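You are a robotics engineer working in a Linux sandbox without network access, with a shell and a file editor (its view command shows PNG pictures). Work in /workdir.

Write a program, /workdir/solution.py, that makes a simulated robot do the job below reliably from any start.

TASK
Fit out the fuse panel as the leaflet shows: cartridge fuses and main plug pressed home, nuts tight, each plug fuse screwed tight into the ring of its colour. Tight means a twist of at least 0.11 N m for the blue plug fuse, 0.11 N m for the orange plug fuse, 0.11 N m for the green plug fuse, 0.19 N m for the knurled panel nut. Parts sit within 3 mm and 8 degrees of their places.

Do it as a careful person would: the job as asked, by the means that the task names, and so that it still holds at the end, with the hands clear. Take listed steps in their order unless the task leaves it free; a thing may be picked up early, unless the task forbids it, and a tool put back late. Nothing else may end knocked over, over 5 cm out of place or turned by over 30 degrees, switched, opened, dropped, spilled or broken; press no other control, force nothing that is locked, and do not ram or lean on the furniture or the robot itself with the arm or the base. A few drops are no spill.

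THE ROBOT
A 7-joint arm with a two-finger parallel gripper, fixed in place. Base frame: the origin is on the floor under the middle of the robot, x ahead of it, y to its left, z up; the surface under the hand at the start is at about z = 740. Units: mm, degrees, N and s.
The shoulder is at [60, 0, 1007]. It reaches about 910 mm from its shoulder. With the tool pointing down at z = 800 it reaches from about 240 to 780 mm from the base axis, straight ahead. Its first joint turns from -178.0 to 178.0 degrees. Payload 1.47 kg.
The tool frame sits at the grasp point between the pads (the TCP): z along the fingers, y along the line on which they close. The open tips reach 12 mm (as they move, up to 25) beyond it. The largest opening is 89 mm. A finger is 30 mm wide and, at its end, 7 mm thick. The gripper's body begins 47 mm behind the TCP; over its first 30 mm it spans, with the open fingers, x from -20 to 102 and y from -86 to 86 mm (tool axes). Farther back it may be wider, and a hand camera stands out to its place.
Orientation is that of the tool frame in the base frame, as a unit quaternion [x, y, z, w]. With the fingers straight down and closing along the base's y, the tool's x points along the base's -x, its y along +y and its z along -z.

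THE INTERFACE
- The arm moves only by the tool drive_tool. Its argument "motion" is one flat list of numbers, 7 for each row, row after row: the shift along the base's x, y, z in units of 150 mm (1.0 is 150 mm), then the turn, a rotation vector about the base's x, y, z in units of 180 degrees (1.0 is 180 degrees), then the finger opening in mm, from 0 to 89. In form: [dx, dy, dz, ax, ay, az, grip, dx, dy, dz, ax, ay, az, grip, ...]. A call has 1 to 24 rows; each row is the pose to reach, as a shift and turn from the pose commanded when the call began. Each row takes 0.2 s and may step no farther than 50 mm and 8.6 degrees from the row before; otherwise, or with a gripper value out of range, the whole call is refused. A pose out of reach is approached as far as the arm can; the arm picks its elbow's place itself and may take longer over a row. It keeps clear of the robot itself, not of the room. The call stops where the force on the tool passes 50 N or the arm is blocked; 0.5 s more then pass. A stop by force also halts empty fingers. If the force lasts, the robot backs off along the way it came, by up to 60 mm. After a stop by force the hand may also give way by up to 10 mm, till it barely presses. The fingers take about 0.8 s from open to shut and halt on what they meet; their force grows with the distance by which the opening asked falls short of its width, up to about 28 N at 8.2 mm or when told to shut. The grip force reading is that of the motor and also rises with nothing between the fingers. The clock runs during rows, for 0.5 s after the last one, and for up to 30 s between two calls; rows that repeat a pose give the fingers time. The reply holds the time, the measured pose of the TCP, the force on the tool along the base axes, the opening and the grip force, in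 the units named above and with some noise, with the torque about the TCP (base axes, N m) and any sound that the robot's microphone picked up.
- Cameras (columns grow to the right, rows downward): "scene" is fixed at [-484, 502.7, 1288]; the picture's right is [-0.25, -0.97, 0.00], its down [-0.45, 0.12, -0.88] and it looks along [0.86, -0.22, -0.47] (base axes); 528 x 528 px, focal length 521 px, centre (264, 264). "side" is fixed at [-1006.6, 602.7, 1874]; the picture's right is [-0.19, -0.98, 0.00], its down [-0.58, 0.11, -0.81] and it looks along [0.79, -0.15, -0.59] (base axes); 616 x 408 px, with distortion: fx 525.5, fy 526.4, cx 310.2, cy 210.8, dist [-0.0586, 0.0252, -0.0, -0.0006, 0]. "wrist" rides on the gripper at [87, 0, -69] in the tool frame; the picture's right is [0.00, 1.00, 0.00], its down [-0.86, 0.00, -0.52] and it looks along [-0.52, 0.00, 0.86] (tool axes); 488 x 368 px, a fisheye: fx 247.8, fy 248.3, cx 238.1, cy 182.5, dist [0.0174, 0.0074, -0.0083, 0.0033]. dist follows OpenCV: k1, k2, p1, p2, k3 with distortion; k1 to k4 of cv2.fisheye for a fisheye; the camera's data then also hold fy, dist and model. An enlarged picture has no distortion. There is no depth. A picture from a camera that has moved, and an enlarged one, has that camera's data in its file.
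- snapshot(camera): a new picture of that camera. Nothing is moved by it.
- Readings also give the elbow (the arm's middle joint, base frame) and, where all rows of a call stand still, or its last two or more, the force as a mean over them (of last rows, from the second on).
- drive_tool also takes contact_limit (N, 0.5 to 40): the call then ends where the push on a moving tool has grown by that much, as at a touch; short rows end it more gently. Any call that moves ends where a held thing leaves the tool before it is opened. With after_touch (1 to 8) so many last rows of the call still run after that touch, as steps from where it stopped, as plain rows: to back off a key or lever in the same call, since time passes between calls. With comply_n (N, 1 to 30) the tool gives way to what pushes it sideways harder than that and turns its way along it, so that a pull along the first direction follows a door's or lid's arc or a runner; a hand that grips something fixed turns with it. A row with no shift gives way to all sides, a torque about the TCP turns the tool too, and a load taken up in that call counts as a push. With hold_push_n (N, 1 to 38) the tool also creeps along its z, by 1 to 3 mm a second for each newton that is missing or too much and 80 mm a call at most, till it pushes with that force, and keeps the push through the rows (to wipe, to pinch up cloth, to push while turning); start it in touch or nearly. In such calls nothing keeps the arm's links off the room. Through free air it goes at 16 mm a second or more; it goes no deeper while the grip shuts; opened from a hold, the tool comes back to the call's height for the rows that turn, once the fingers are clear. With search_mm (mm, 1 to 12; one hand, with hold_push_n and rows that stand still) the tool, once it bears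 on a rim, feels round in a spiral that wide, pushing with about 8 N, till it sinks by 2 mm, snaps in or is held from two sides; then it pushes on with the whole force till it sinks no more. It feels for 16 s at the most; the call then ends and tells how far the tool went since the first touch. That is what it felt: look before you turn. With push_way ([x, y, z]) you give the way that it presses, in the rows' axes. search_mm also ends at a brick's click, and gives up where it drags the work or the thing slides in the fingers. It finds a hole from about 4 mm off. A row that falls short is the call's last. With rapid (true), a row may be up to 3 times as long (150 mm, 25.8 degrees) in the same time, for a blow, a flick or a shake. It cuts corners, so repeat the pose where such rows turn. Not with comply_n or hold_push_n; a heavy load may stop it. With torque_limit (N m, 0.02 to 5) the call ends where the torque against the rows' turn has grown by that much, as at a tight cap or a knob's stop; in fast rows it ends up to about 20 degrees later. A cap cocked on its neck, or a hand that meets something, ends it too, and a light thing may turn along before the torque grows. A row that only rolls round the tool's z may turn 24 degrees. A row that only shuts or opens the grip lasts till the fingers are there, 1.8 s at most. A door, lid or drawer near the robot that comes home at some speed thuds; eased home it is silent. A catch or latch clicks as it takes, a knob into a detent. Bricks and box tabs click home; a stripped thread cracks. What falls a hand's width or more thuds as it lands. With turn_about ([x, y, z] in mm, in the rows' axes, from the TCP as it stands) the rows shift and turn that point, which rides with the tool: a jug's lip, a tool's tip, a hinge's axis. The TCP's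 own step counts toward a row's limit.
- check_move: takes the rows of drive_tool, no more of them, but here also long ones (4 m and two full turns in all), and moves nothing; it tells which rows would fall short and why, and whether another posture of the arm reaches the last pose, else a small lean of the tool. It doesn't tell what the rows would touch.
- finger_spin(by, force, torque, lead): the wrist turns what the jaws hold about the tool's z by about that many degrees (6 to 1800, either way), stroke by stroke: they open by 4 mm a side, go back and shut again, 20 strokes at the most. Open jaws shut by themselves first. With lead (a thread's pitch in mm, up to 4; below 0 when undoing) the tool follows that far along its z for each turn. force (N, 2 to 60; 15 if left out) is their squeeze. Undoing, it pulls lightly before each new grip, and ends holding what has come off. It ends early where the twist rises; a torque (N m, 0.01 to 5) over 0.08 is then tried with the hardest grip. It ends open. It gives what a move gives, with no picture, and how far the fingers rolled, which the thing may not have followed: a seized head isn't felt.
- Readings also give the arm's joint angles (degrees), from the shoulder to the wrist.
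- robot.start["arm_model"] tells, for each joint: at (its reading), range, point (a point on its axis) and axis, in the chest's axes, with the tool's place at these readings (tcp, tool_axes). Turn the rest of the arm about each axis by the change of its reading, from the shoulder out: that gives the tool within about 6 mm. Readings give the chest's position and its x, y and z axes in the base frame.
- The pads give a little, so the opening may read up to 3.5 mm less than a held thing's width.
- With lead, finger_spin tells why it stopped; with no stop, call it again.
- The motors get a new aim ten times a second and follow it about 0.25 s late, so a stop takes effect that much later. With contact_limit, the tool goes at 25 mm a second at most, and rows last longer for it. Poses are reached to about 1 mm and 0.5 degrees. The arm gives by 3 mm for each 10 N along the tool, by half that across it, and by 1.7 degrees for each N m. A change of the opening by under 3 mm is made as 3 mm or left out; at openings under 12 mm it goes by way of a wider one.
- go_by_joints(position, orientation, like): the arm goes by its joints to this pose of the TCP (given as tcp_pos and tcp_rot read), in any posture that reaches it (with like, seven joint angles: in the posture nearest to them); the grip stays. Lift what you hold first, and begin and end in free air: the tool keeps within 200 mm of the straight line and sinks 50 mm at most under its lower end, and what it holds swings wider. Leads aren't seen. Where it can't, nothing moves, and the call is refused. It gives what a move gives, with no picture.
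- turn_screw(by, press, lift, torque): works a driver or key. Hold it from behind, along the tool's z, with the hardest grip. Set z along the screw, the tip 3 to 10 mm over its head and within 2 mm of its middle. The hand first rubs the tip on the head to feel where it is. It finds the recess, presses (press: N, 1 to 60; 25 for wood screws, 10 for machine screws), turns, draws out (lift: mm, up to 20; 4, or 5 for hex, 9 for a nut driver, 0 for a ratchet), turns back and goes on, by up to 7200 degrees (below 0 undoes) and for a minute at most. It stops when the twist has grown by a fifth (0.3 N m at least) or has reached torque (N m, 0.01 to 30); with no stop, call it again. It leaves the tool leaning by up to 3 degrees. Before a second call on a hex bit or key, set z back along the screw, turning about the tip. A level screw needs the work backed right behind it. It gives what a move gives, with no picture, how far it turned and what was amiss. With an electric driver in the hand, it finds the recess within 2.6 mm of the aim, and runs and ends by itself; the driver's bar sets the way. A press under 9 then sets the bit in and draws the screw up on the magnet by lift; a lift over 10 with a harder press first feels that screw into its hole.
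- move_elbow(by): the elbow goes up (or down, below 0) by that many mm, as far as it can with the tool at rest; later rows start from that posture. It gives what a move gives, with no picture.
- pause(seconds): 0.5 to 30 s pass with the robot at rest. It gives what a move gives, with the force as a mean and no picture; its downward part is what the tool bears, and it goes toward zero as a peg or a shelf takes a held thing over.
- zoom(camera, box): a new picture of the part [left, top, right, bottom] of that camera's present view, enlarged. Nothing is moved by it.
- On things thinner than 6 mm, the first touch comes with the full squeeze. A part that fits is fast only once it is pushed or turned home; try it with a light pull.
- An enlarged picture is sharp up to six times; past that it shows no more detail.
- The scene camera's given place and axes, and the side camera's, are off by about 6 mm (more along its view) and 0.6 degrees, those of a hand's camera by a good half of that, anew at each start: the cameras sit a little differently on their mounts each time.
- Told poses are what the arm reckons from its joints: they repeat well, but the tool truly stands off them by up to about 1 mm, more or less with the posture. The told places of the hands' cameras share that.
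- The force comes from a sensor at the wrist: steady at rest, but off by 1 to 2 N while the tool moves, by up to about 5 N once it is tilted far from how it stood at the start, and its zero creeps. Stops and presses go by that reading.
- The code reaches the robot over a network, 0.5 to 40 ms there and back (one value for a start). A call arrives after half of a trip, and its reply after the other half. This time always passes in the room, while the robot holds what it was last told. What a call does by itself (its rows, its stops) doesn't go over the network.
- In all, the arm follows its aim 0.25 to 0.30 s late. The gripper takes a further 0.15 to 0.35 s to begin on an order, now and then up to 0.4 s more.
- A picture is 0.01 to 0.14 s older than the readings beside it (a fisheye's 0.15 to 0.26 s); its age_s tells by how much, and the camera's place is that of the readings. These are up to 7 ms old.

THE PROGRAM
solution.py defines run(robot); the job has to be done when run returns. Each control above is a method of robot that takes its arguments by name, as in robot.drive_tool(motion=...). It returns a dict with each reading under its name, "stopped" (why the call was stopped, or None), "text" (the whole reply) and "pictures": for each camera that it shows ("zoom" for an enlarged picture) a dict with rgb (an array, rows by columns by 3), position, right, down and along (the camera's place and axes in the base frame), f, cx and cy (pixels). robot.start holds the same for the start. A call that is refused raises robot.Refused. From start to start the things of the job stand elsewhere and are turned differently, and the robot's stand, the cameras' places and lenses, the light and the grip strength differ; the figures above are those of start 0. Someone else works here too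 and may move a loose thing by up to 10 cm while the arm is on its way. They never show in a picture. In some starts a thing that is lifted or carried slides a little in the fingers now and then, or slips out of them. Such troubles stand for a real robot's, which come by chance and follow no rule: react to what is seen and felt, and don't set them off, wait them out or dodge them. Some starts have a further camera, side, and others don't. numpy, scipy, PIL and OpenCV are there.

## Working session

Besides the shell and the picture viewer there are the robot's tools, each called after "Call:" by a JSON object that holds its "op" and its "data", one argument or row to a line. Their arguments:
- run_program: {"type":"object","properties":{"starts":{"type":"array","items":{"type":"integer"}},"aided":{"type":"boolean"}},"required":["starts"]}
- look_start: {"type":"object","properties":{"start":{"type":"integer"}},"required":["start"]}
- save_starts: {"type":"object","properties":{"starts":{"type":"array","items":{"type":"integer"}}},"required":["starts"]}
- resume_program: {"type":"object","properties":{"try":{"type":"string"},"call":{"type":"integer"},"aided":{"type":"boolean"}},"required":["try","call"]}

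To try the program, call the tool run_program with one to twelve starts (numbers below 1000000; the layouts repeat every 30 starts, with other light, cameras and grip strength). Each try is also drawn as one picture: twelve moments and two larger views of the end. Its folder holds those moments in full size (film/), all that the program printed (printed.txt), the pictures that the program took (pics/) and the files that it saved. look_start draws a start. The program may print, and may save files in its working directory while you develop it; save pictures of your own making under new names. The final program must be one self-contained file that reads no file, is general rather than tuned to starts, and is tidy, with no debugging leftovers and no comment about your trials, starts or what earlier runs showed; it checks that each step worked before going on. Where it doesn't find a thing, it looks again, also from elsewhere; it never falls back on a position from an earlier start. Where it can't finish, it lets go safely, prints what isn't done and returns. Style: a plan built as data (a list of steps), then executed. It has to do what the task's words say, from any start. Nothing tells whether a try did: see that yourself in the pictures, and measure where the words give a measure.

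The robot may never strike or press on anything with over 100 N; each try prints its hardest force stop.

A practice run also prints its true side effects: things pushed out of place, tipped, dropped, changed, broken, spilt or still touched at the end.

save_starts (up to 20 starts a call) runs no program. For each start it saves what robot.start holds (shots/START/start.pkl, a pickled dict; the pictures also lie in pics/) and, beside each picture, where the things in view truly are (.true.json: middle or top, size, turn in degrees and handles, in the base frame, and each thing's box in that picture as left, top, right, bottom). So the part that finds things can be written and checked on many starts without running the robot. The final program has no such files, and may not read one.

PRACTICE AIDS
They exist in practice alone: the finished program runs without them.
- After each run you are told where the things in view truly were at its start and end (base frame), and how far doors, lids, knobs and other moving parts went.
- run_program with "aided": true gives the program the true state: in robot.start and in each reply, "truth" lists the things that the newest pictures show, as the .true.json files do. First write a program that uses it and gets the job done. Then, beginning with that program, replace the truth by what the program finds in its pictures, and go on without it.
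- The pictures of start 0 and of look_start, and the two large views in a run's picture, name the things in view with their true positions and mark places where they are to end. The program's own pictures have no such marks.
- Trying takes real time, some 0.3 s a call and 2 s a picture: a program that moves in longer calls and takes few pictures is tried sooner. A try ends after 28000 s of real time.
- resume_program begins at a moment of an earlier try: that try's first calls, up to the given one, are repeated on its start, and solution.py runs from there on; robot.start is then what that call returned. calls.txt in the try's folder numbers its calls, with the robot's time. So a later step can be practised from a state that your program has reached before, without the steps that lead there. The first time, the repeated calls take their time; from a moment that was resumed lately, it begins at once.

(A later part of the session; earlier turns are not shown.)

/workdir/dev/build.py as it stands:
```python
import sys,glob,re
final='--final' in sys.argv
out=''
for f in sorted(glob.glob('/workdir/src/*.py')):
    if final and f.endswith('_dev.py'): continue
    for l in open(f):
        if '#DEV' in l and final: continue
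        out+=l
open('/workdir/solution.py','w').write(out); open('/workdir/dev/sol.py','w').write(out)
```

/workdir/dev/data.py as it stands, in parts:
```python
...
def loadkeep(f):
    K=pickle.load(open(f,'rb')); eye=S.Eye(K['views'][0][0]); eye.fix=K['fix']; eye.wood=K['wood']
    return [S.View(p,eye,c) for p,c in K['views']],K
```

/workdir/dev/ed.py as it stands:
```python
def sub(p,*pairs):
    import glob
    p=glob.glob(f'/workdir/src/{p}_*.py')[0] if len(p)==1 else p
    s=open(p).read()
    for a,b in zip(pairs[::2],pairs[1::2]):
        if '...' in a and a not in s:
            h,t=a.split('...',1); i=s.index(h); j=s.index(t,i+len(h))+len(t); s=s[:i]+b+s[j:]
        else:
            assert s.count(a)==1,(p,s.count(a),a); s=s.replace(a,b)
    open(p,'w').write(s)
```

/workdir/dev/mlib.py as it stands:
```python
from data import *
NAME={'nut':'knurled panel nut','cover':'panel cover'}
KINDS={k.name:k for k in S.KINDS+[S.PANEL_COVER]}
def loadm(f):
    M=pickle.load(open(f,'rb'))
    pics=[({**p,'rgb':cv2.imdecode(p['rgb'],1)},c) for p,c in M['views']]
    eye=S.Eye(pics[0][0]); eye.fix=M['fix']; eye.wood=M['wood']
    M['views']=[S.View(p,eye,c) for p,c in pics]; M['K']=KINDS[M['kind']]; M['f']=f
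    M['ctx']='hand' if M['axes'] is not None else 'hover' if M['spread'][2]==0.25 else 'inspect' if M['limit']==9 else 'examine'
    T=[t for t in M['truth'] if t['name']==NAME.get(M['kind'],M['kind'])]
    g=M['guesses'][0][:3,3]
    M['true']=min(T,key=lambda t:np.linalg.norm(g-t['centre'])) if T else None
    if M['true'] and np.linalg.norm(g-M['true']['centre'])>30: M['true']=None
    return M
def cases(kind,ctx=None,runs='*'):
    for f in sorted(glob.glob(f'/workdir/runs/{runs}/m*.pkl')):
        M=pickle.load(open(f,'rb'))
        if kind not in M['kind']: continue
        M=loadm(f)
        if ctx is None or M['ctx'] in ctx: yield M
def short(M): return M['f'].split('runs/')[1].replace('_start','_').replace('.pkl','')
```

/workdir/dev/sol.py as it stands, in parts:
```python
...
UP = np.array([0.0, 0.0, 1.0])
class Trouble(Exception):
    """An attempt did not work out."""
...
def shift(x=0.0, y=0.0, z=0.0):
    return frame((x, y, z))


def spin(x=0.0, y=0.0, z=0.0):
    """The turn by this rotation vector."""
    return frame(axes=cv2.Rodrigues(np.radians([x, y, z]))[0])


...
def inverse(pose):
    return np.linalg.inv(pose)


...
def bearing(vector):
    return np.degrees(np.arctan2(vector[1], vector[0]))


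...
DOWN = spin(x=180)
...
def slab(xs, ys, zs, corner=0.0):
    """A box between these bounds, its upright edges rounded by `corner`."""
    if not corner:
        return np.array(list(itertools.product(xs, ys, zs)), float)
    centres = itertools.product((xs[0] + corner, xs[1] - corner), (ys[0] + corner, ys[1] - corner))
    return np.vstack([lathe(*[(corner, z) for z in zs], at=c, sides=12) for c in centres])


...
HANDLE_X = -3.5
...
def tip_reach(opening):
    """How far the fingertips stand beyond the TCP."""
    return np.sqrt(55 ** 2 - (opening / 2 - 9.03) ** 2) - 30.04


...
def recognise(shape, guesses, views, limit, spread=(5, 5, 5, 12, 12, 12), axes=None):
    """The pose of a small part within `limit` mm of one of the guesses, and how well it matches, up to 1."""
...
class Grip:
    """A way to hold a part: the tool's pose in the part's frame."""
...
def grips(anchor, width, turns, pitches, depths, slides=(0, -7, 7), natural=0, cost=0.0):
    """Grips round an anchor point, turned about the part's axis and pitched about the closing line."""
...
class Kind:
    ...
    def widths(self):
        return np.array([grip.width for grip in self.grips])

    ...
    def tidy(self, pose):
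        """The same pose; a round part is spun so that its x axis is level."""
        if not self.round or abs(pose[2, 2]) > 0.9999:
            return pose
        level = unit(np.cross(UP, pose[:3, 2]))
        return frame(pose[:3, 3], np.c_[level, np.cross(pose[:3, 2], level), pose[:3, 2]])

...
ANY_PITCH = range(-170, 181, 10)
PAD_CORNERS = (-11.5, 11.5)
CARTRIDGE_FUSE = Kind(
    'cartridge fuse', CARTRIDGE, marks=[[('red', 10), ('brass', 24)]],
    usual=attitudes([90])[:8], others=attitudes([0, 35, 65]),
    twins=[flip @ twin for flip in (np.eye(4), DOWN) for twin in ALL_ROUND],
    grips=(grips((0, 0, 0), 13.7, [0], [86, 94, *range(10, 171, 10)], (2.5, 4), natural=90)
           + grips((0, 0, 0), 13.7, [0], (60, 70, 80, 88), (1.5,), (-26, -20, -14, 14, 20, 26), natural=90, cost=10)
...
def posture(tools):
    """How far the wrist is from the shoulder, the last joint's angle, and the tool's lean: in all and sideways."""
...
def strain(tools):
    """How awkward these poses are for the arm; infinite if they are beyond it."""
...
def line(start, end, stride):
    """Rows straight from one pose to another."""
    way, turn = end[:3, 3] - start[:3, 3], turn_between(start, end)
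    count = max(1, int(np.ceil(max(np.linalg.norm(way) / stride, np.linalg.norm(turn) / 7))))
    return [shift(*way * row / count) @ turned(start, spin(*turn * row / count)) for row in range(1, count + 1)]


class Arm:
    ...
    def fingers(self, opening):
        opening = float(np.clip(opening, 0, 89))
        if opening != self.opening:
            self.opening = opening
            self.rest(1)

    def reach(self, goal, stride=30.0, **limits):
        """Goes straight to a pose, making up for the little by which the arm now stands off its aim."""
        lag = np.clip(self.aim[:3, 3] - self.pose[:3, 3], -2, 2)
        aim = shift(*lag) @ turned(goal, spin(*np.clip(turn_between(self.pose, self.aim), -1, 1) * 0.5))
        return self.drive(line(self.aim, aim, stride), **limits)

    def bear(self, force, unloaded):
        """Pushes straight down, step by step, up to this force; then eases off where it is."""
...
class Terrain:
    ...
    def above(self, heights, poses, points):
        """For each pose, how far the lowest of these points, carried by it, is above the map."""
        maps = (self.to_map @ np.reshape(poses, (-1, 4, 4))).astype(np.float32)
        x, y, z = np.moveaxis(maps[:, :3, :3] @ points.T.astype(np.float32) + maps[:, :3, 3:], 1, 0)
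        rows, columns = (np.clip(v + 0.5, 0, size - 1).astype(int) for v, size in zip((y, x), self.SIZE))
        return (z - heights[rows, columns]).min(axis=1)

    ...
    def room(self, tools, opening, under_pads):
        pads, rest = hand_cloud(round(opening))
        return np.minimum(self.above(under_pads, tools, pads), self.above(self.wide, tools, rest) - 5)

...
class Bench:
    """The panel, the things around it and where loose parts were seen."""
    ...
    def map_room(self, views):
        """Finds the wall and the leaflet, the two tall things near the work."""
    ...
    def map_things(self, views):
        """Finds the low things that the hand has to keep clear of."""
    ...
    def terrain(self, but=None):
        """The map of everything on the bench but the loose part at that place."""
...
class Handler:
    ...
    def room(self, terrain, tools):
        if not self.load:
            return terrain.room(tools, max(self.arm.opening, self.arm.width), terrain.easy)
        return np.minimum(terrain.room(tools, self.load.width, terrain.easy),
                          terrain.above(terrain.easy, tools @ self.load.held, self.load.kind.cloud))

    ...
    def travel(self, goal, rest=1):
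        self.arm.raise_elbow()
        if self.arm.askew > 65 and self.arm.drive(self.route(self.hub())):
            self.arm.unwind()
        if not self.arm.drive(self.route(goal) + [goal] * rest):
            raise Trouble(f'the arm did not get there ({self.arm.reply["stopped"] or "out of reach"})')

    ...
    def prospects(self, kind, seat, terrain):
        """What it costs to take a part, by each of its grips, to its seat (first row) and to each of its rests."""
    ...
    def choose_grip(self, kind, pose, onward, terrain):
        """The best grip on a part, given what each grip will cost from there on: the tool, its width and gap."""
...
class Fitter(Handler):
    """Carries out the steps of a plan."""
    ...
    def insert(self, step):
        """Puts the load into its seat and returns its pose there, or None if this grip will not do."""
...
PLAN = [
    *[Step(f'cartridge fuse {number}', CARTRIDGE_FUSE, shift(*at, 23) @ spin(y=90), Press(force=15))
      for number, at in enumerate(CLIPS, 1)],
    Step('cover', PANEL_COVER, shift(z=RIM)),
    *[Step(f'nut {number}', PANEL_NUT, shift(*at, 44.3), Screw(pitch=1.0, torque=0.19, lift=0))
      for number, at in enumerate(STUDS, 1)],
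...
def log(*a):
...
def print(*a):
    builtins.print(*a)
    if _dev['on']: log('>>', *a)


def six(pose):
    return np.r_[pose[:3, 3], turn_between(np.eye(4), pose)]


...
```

View /workdir/pics/t.png

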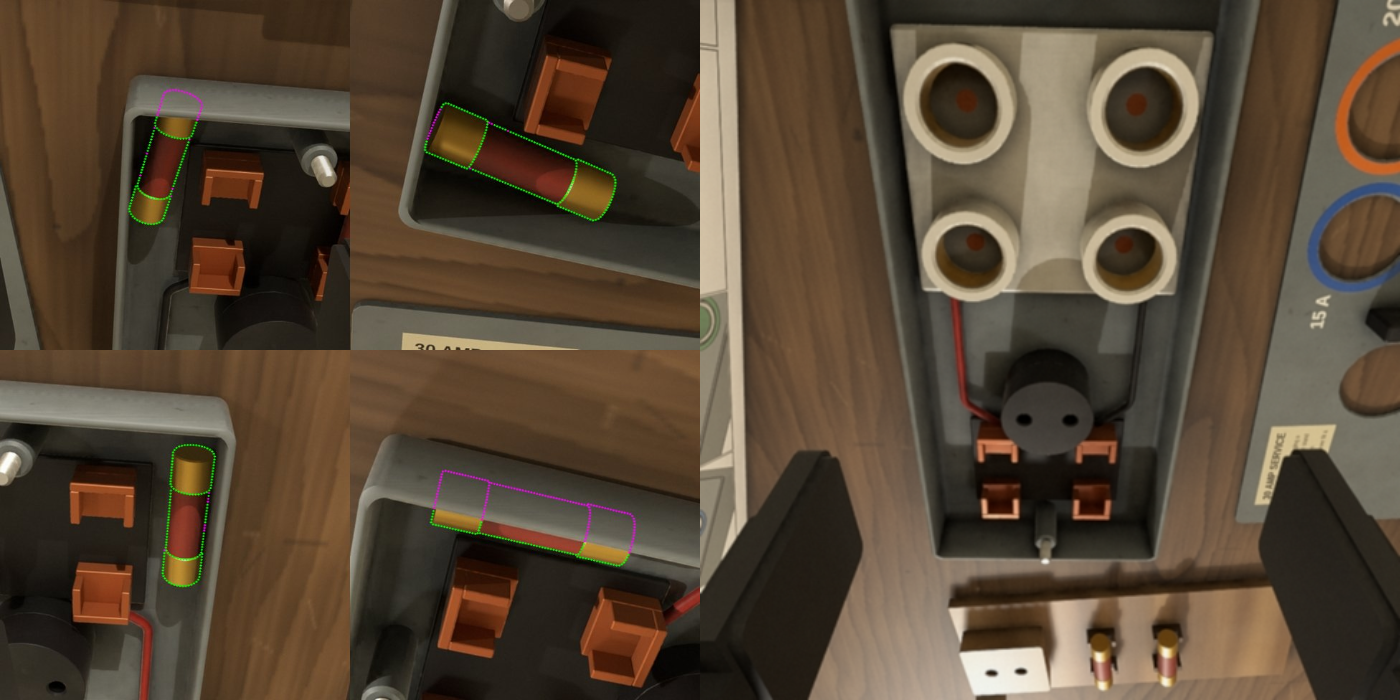

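```bash
cd /workdir; cat > /tmp/e1.py <<'E'
import sys; sys.path.insert(0,'/workdir/dev')
from ed import sub
sub('d','''def grips(anchor, width, turns, pitches, depths, slides=(0, -7, 7), natural=0, cost=0.0):
...
    return made
''','''def grips(anchor, width, pitches, depths, slides=(0, -7, 7), natural=0, cost=0.0):
    """Grips that close along the y of an anchor in the part, pitched about that line."""
    made = []
    for pitch, depth, slide in itertools.product(pitches, depths, slides):
        tool = anchor @ spin(y=pitch) @ DOWN @ shift(slide, 0, depth - tip_reach(width))
        lean = abs(pitch - natural)
        oddness = 8 * (lean > 5) + 0.3 * lean + 2 * abs(depth - depths[0]) + 1.5 * abs(slide)
        made.append(Grip(tool, width, cost + oddness))
    return made
''',
'''    grips=(grips((0, 0, 0), 13.7, [0], [86, 94, *range(10, 171, 10)], (2.5, 4), natural=90)
...
    stature=20''','''    grips=(grips(shift(), 13.7, range(10, 171, 10), (2.5, 4), natural=90)
           + grips(spin(x=90), 50.6, [0], (2, -2), (0, -7, 7, *PAD_CORNERS), cost=30)
           + [grip for along in range(-20, 21, 5) for grip in
              grips(shift(z=along), 13.7, range(30, 91, 10), (3,), (0, 11), natural=90, cost=10 + abs(along) / 2)]),
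    stature=20''',
'''    grips=(grips((0, 0, 13), 11.8, [0], [0], (7,))
...
    stature=44''','''    grips=(grips(shift(z=13), 11.8, [0], (7,))
           + grips(shift(z=14), 11.8, [-20, -10, 10, 20], (3.5,), cost=4)
           + [grip for turn in range(0, 180, 15) for grip in
              grips(shift(z=-2) @ spin(z=turn), 42.6, ANY_PITCH, (4,), cost=25)]),
    stature=44''',
'''    grips=(grips((HANDLE_X, 0, 13), 10, [90, 270], [0], (8,))
...
    stature=22''','''    grips=[grip for turn, width, cost in ((90, 10, 0), (270, 10, 0), (0, 42.5, 60), (180, 42.5, 60))
           for grip in grips(shift(HANDLE_X, 0, 13) @ spin(z=turn), width, [0], (8,), (0,), cost=cost)],
    stature=22''',
'''    grips=(grips((0, 0, 2.5), 23.7, [0], ANY_PITCH, (5.5, 3.5, 1.5))
           + grips((0, 0, 2.5), 23.7, [0], (-140,''','''    grips=(grips(shift(z=2.5), 23.7, ANY_PITCH, (5.5, 3.5, 1.5))
           + grips(shift(z=2.5), 23.7, (-140,''',
'''    grips=(grips((0, 0, 11), 32.9, [0], ANY_PITCH, (5, 3))
           + grips((0, 0, 11), 32.9, [0], (-140''','''    grips=(grips(shift(z=11), 32.9, ANY_PITCH, (5, 3))
           + grips(shift(z=11), 32.9, (-140''')
sub('b','''    slab((-152, 152), (-66, 66), (0, 10)),
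''','''    slab((-152, 152), (-66, 66), (0, 7)),
    slab((-130, -63), (-41, 41), (0, 10)),
''')
sub('g','''        """The best grip on a part, given what each grip will cost from there on: the tool, its width and gap."""''',
'''        """The best grip on a part, given what each grip will cost from there on: its cost, tool, width and gap."""''',
'''        if not np.isfinite(cost.min()):
            raise Trouble(f'the {kind.name} cannot be gripped where it lies')
''','',
'''        return tools[grip, twin], widths[grip], gaps[gap]
''','''        return cost.min(), tools[grip, twin], widths[grip], gaps[gap]

    def draw_out(self, pose, onward, terrain):
        """Slides a hemmed-in cartridge along the case, under the shut fingertips, to where it can be gripped."""
        arm, kind = self.arm, CARTRIDGE_FUSE
        flat = shift(*pose[:3, 3] + (7 + tip_reach(0)) * UP) @ spin(z=bearing(self.bench.panel[:3, 0]))
        tool = min((flat @ spin(z=turn) @ DOWN for turn in (0, 180)), key=strain)
        ways = []
        for distance in range(-100, 101, 10):
            way = np.array([shift(*along * self.bench.panel[:3, 0]) for along in np.linspace(0, distance, 20)])
            if (terrain.above(terrain.tight, way @ pose, slab((0,), (0,), (-21, 0, 21))).min() > 2
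                    and terrain.room(way @ tool, 0, terrain.tight).min() > -14 and np.isfinite(strain(way @ tool)).all()):
                ways.append((self.choose_grip(kind, way[-1] @ pose, onward, terrain)[0] + abs(distance), way[-1]))
        cost, way = min(ways, key=lambda entry: entry[0], default=(np.inf, None))
        log('draw out', cost, None if way is None else way[:3, 3])  #DEV
        if not np.isfinite(cost):
            return
        arm.fingers(0)
        self.travel(shift(z=45) @ tool)
        arm.reach(shift(z=8) @ tool, 6, contact_limit=4)
        unloaded = arm.force
        arm.reach(shift(z=-3) @ tool, 1.5, contact_limit=3)
        if arm.pose[2, 3] < tool[2, 3] + 3:
            arm.reach(way @ shift(z=-3) @ arm.bear(2, unloaded), 4, contact_limit=8)
        self.bench.lost.append((way @ pose)[:3, 3])
''',
'''        tool, width, gap = self.choose_grip(kind, pose, prospects.min(axis=0), terrain)
''','''        cost, tool, width, gap = self.choose_grip(kind, pose, prospects.min(axis=0), terrain)
        if not np.isfinite(cost):
            if kind is CARTRIDGE_FUSE:
                self.draw_out(pose, prospects.min(axis=0), terrain)
            raise Trouble(f'the {kind.name} cannot be gripped where it lies')
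''')
E
python3 /tmp/e1.py; python3 dev/build.py; cat > dev/h6.py <<'E'
from mlib import *
K=S.CARTRIDGE_FUSE
class A: stance=np.zeros(6)
for run in (32,33,34,36,38,39):
    d=f'/workdir/runs/018_start{run}'
    views,Kp=loadkeep(sorted(glob.glob(d+'/k*_survey.pkl'))[-1])
    M=[m for m in map(loadm,sorted(glob.glob(d+'/m*.pkl'))[-4:]) if m['ctx']=='examine' and len(m['views'])==2][-1]
    pose,q=S.recognise(K.shape,M['guesses'],M['views'],M['limit']); pose=K.tidy(pose)
    h=S.Fitter.__new__(S.Fitter); h.arm=A(); h.bad_grips=[]; h.bench=b=S.Bench(Kp['panel']); b.fitted={k:(KINDS[n],p) for k,(n,p) in Kp['fitted'].items()}
    b.map_room(views); b.map_things(views); T=b.terrain(but=pose[:3,3]); t0=time.time()
    on=h.prospects(K,b.panel@S.PLAN[len(b.fitted)].seat,T).min(0)
    c,tool,w,g=h.choose_grip(K,pose,on,T)
    loc=S.inverse(b.panel)
    print(run,S.six(loc@pose)[:3],(loc@pose)[:3,2],'cost %.0f'%c,w,g,'lean %.0f'%S.posture(tool)[2],'t %.1f'%(time.time()-t0))
    if not np.isfinite(c):
        out=[]
        for dist in range(-20,101,10):
            way=np.array([S.shift(*a*b.panel[:3,0]) for a in np.linspace(0,dist,20)])
            flat=S.shift(*pose[:3,3]+(7+S.tip_reach(0))*S.UP)@S.spin(z=S.bearing(b.panel[:3,0]))@S.DOWN
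            c,tool,w,g=h.choose_grip(K,way[-1]@pose,on,T)
            out.append(f"{dist}:{T.above(T.tight,way@pose,S.slab((0,),(0,),(-21,0,21))).min():.0f}/{T.room(way@flat,0,T.tight).min():.0f}/{c:.0f}"+(f'w{w:.0f}g{g}' if np.isfinite(c) else ''))
        print('   ',' '.join(out))
E
cd dev; python3 h6.py
```

```text
32 [-122.51  -51.37   14.34] [ 0.98 -0.19  0.  ] cost inf 13.7 16 lean 90 t 0.3
    -20:-20/-13/83w14g8 -10:-20/-13/inf 0:0/7/inf 10:0/7/inf 20:0/7/inf 30:0/7/inf 40:0/7/inf 50:0/7/inf 60:0/7/inf 70:0/7/inf 80:0/7/inf 90:0/7/inf 100:0/7/inf
33 [-93.13  -1.31  16.71] [1.   0.01 0.01] cost inf 13.7 16 lean 90 t 0.2
    -20:-29/-70/inf -10:7/-70/inf 0:7/-70/inf 10:-19/-80/inf 20:-19/-80/inf 30:-19/-80/inf 40:-19/-80/inf 50:-19/-80/inf 60:-19/-80/inf 70:-19/-80/inf 80:-19/-80/inf 90:-19/-80/inf 100:-19/-80/inf
34 [-135.8   -35.33   14.17] [ 0.23 -0.97  0.  ] cost inf 13.7 16 lean 90 t 0.2
    -20:-20/-13/inf -10:-20/-13/inf 0:6/-13/inf 10:-11/-13/inf 20:-11/-13/inf 30:-11/-13/inf 40:-11/-13/inf 50:-11/-13/inf 60:-11/-13/inf 70:-11/-13/inf 80:-22/-13/inf 90:-22/-13/151w14g5 100:-22/-13/45w14g16
36 [-121.41  -49.55   13.64] [ 0.97 -0.23  0.  ] cost inf 13.7 16 lean 90 t 0.2
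    -20:-20/-13/inf -10:-20/-13/inf 0:-0/7/inf 10:-0/7/inf 20:-0/7/inf 30:-0/7/inf 40:-0/7/inf 50:-0/7/inf 60:-0/7/inf 70:-0/7/inf 80:-0/7/inf 90:-0/7/inf 100:-0/7/inf
38 [-110.14   54.4    13.85] [ 1. -0. -0.] cost inf 13.7 16 lean 90 t 0.2
    -20:-20/-123/inf -10:-0/-123/inf 0:-0/-123/inf 10:-0/-143/inf 20:-96/-163/inf 30:-96/-163/inf 40:-96/-163/inf 50:-96/-163/inf 60:-96/-163/inf 70:-96/-163/inf 80:-96/-163/inf 90:-96/-163/inf 100:-96/-163/inf
39 [-179.61  -44.33    7.56] [ 0.22  0.97 -0.01] cost 29 13.7 8 lean 0 t 0.3
```

```bash
cd /workdir; cat > /tmp/e1.py <<'E'
import sys; sys.path.insert(0,'/workdir/dev')
from ed import sub
sub('d','''(2, -2), (0, -7, 7, *PAD_CORNERS), cost=30)''','''(2, -2), range(-15, 16, 5), cost=30)''')
E
python3 /tmp/e1.py; python3 dev/build.py; cd dev; sed -i 's/    b.map_room(views); b.map_things/    [v.cover.pop() for v in views]; b.map_room(views); b.map_things/' h6.py; python3 h6.py
```

```text
32 [-122.51  -51.37   14.34] [ 0.98 -0.19  0.  ] cost inf 13.7 16 lean 90 t 0.3
    -20:-20/-13/83w14g8 -10:-20/-13/inf 0:0/7/inf 10:0/7/inf 20:0/7/inf 30:0/7/inf 40:0/7/inf 50:0/7/115w51g8 60:0/7/inf 70:0/7/inf 80:0/7/inf 90:0/7/inf 100:0/7/inf
33 [-93.13  -1.31  16.71] [1.   0.01 0.01] cost inf 13.7 16 lean 90 t 0.3
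    -20:-29/10/inf -10:7/10/inf 0:7/10/inf 10:-19/-12/inf 20:-19/-12/inf 30:-19/-13/inf 40:-19/-13/inf 50:-19/-13/97w51g16 60:-19/-13/225w14g16 70:-19/-13/217w14g16 80:-19/-13/207w14g16 90:-19/-13/195w14g16 100:-19/-13/213w14g16
34 [-135.8   -35.33   14.17] [ 0.23 -0.97  0.  ] cost inf 13.7 16 lean 90 t 0.2
    -20:-20/-13/inf -10:-20/-13/inf 0:6/-13/inf 10:-11/-13/inf 20:-11/-13/inf 30:-11/-13/inf 40:-11/-13/inf 50:-11/-13/inf 60:-11/-13/inf 70:-11/-13/inf 80:-22/-13/inf 90:-22/-13/151w14g5 100:-22/-13/27w14g16
36 [-121.41  -49.55   13.64] [ 0.97 -0.23  0.  ] cost inf 13.7 16 lean 90 t 0.3
    -20:-20/-13/inf -10:-20/-13/inf 0:-0/7/inf 10:-0/7/inf 20:-0/7/inf 30:-0/7/inf 40:-0/7/inf 50:-0/7/234w51g16 60:-0/7/inf 70:-0/7/inf 80:-0/7/inf 90:-0/7/inf 100:-0/7/inf
38 [-110.14   54.4    13.85] [ 1. -0. -0.] cost inf 13.7 16 lean 90 t 0.2
    -20:-20/-13/211w51g16 -10:-0/-13/inf 0:-0/-13/inf 10:-0/-13/inf 20:-0/-13/inf 30:-0/-13/inf 40:-0/-13/241w51g8 50:-0/-13/218w51g16 60:-0/-13/inf 70:-0/-13/inf 80:-0/-13/327w51g5 90:-0/-13/inf 100:-1/-13/inf
39 [-179.61  -44.33    7.56] [ 0.22  0.97 -0.01] cost 51 50.6 16 lean 0 t 0.2
```

```bash
cd /workdir/dev; python3 - <<'E'
s=open('h6.py').read()
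s=s.replace("    [v.cover.pop() for v in views]; b.map_room(views); b.map_things(views);","    views,_=loadkeep(sorted(glob.glob(d+'/k*_survey.pkl'))[0]); [v.cover.pop() for v in views]; b.map_room(views); b.map_things(views); print(T0:=b.terrain().above(b.terrain().tight,np.array([b.panel@S.shift(-100,y) for y in range(-70,0,4)]),np.zeros((1,3))).round()) if run==32 else 0;")
s=s.replace("range(-20,101,10)","range(0,106,5)").replace("out.append(f\"","np.isfinite(c) and out.append(f\"")
open('h6.py','w').write(s)
E
python3 h6.py
```

```text
[  0. -34. -34.  -7.  -7.  -7.  -7. -10. -10. -10. -10. -10. -10. -10. -10. -10. -10. -10.]
32 [-122.51  -51.37   14.34] [ 0.98 -0.19  0.  ] cost inf 13.7 16 lean 90 t 0.3
    50:7/10/108w51g8 55:7/10/92w51g16
33 [-93.13  -1.31  16.71] [1.   0.01 0.01] cost inf 13.7 16 lean 90 t 0.2
    50:-19/-13/97w51g16 60:-19/-13/225w14g16 65:-19/-13/222w14g16 70:-19/-13/217w14g16 75:-19/-13/214w14g16 80:-19/-13/207w14g16 85:-19/-13/199w14g16 90:-19/-13/195w14g16 95:-19/-13/210w14g16 100:-19/-13/213w14g16 105:-19/-13/215w14g16
34 [-135.8   -35.33   14.17] [ 0.23 -0.97  0.  ] cost inf 13.7 16 lean 90 t 0.2
    90:-22/-13/151w14g5 95:-22/-13/41w14g8 100:-22/-13/25w14g16 105:-22/-13/25w14g16
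36 [-121.41  -49.55   13.64] [ 0.97 -0.23  0.  ] cost inf 13.7 16 lean 90 t 0.3
    45:7/11/311w51g5 50:7/11/226w51g16 55:7/11/226w51g16
38 [-110.14   54.4    13.85] [ 1. -0. -0.] cost inf 13.7 16 lean 90 t 0.2
    40:7/-13/233w51g8 45:7/-13/217w51g16 50:7/-13/210w51g16 80:7/-13/327w51g5 85:7/-13/239w51g8
39 [-179.61  -44.33    7.56] [ 0.22  0.97 -0.01] cost 62 50.6 16 lean 15 t 0.2
```

```bash
cd /workdir; ls; ls runs | tail -20; wc -l src/*.py; cat dev/drops.json; cat dev/build.py
```

```text
dev
mont.py
pics
runs
shots
solution.py
src
start0
014_start5
014_start8
015_start14
015_start15
015_start16
015_start17
015_start18
015_start19
016_start16
017_start16
018_start30
018_start31
018_start32
018_start33
018_start34
018_start35
018_start36
018_start37
018_start38
018_start39
    94 src/a_geometry.py
   159 src/b_shapes.py
   388 src/c_vision.py
   133 src/d_parts.py
   263 src/e_motion.py
   162 src/f_bench.py
   484 src/g_handling.py
   322 src/h_fitting.py
   111 src/z_dev.py
  2116 total
{"*": {"drops": [["cartridge fuse 1", 0, 65], ["cartridge fuse 2", 0, 65]], "only": ["cartridge fuse 1", "cartridge fuse 2"], "attempts": 4}}
import sys,glob,re
final='--final' in sys.argv
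out=''
for f in sorted(glob.glob('/workdir/src/*.py')):
    if final and f.endswith('_dev.py'): continue
    for l in open(f):
        if '#DEV' in l and final: continue
        out+=l
open('/workdir/solution.py','w').write(out); open('/workdir/dev/sol.py','w').write(out)
```

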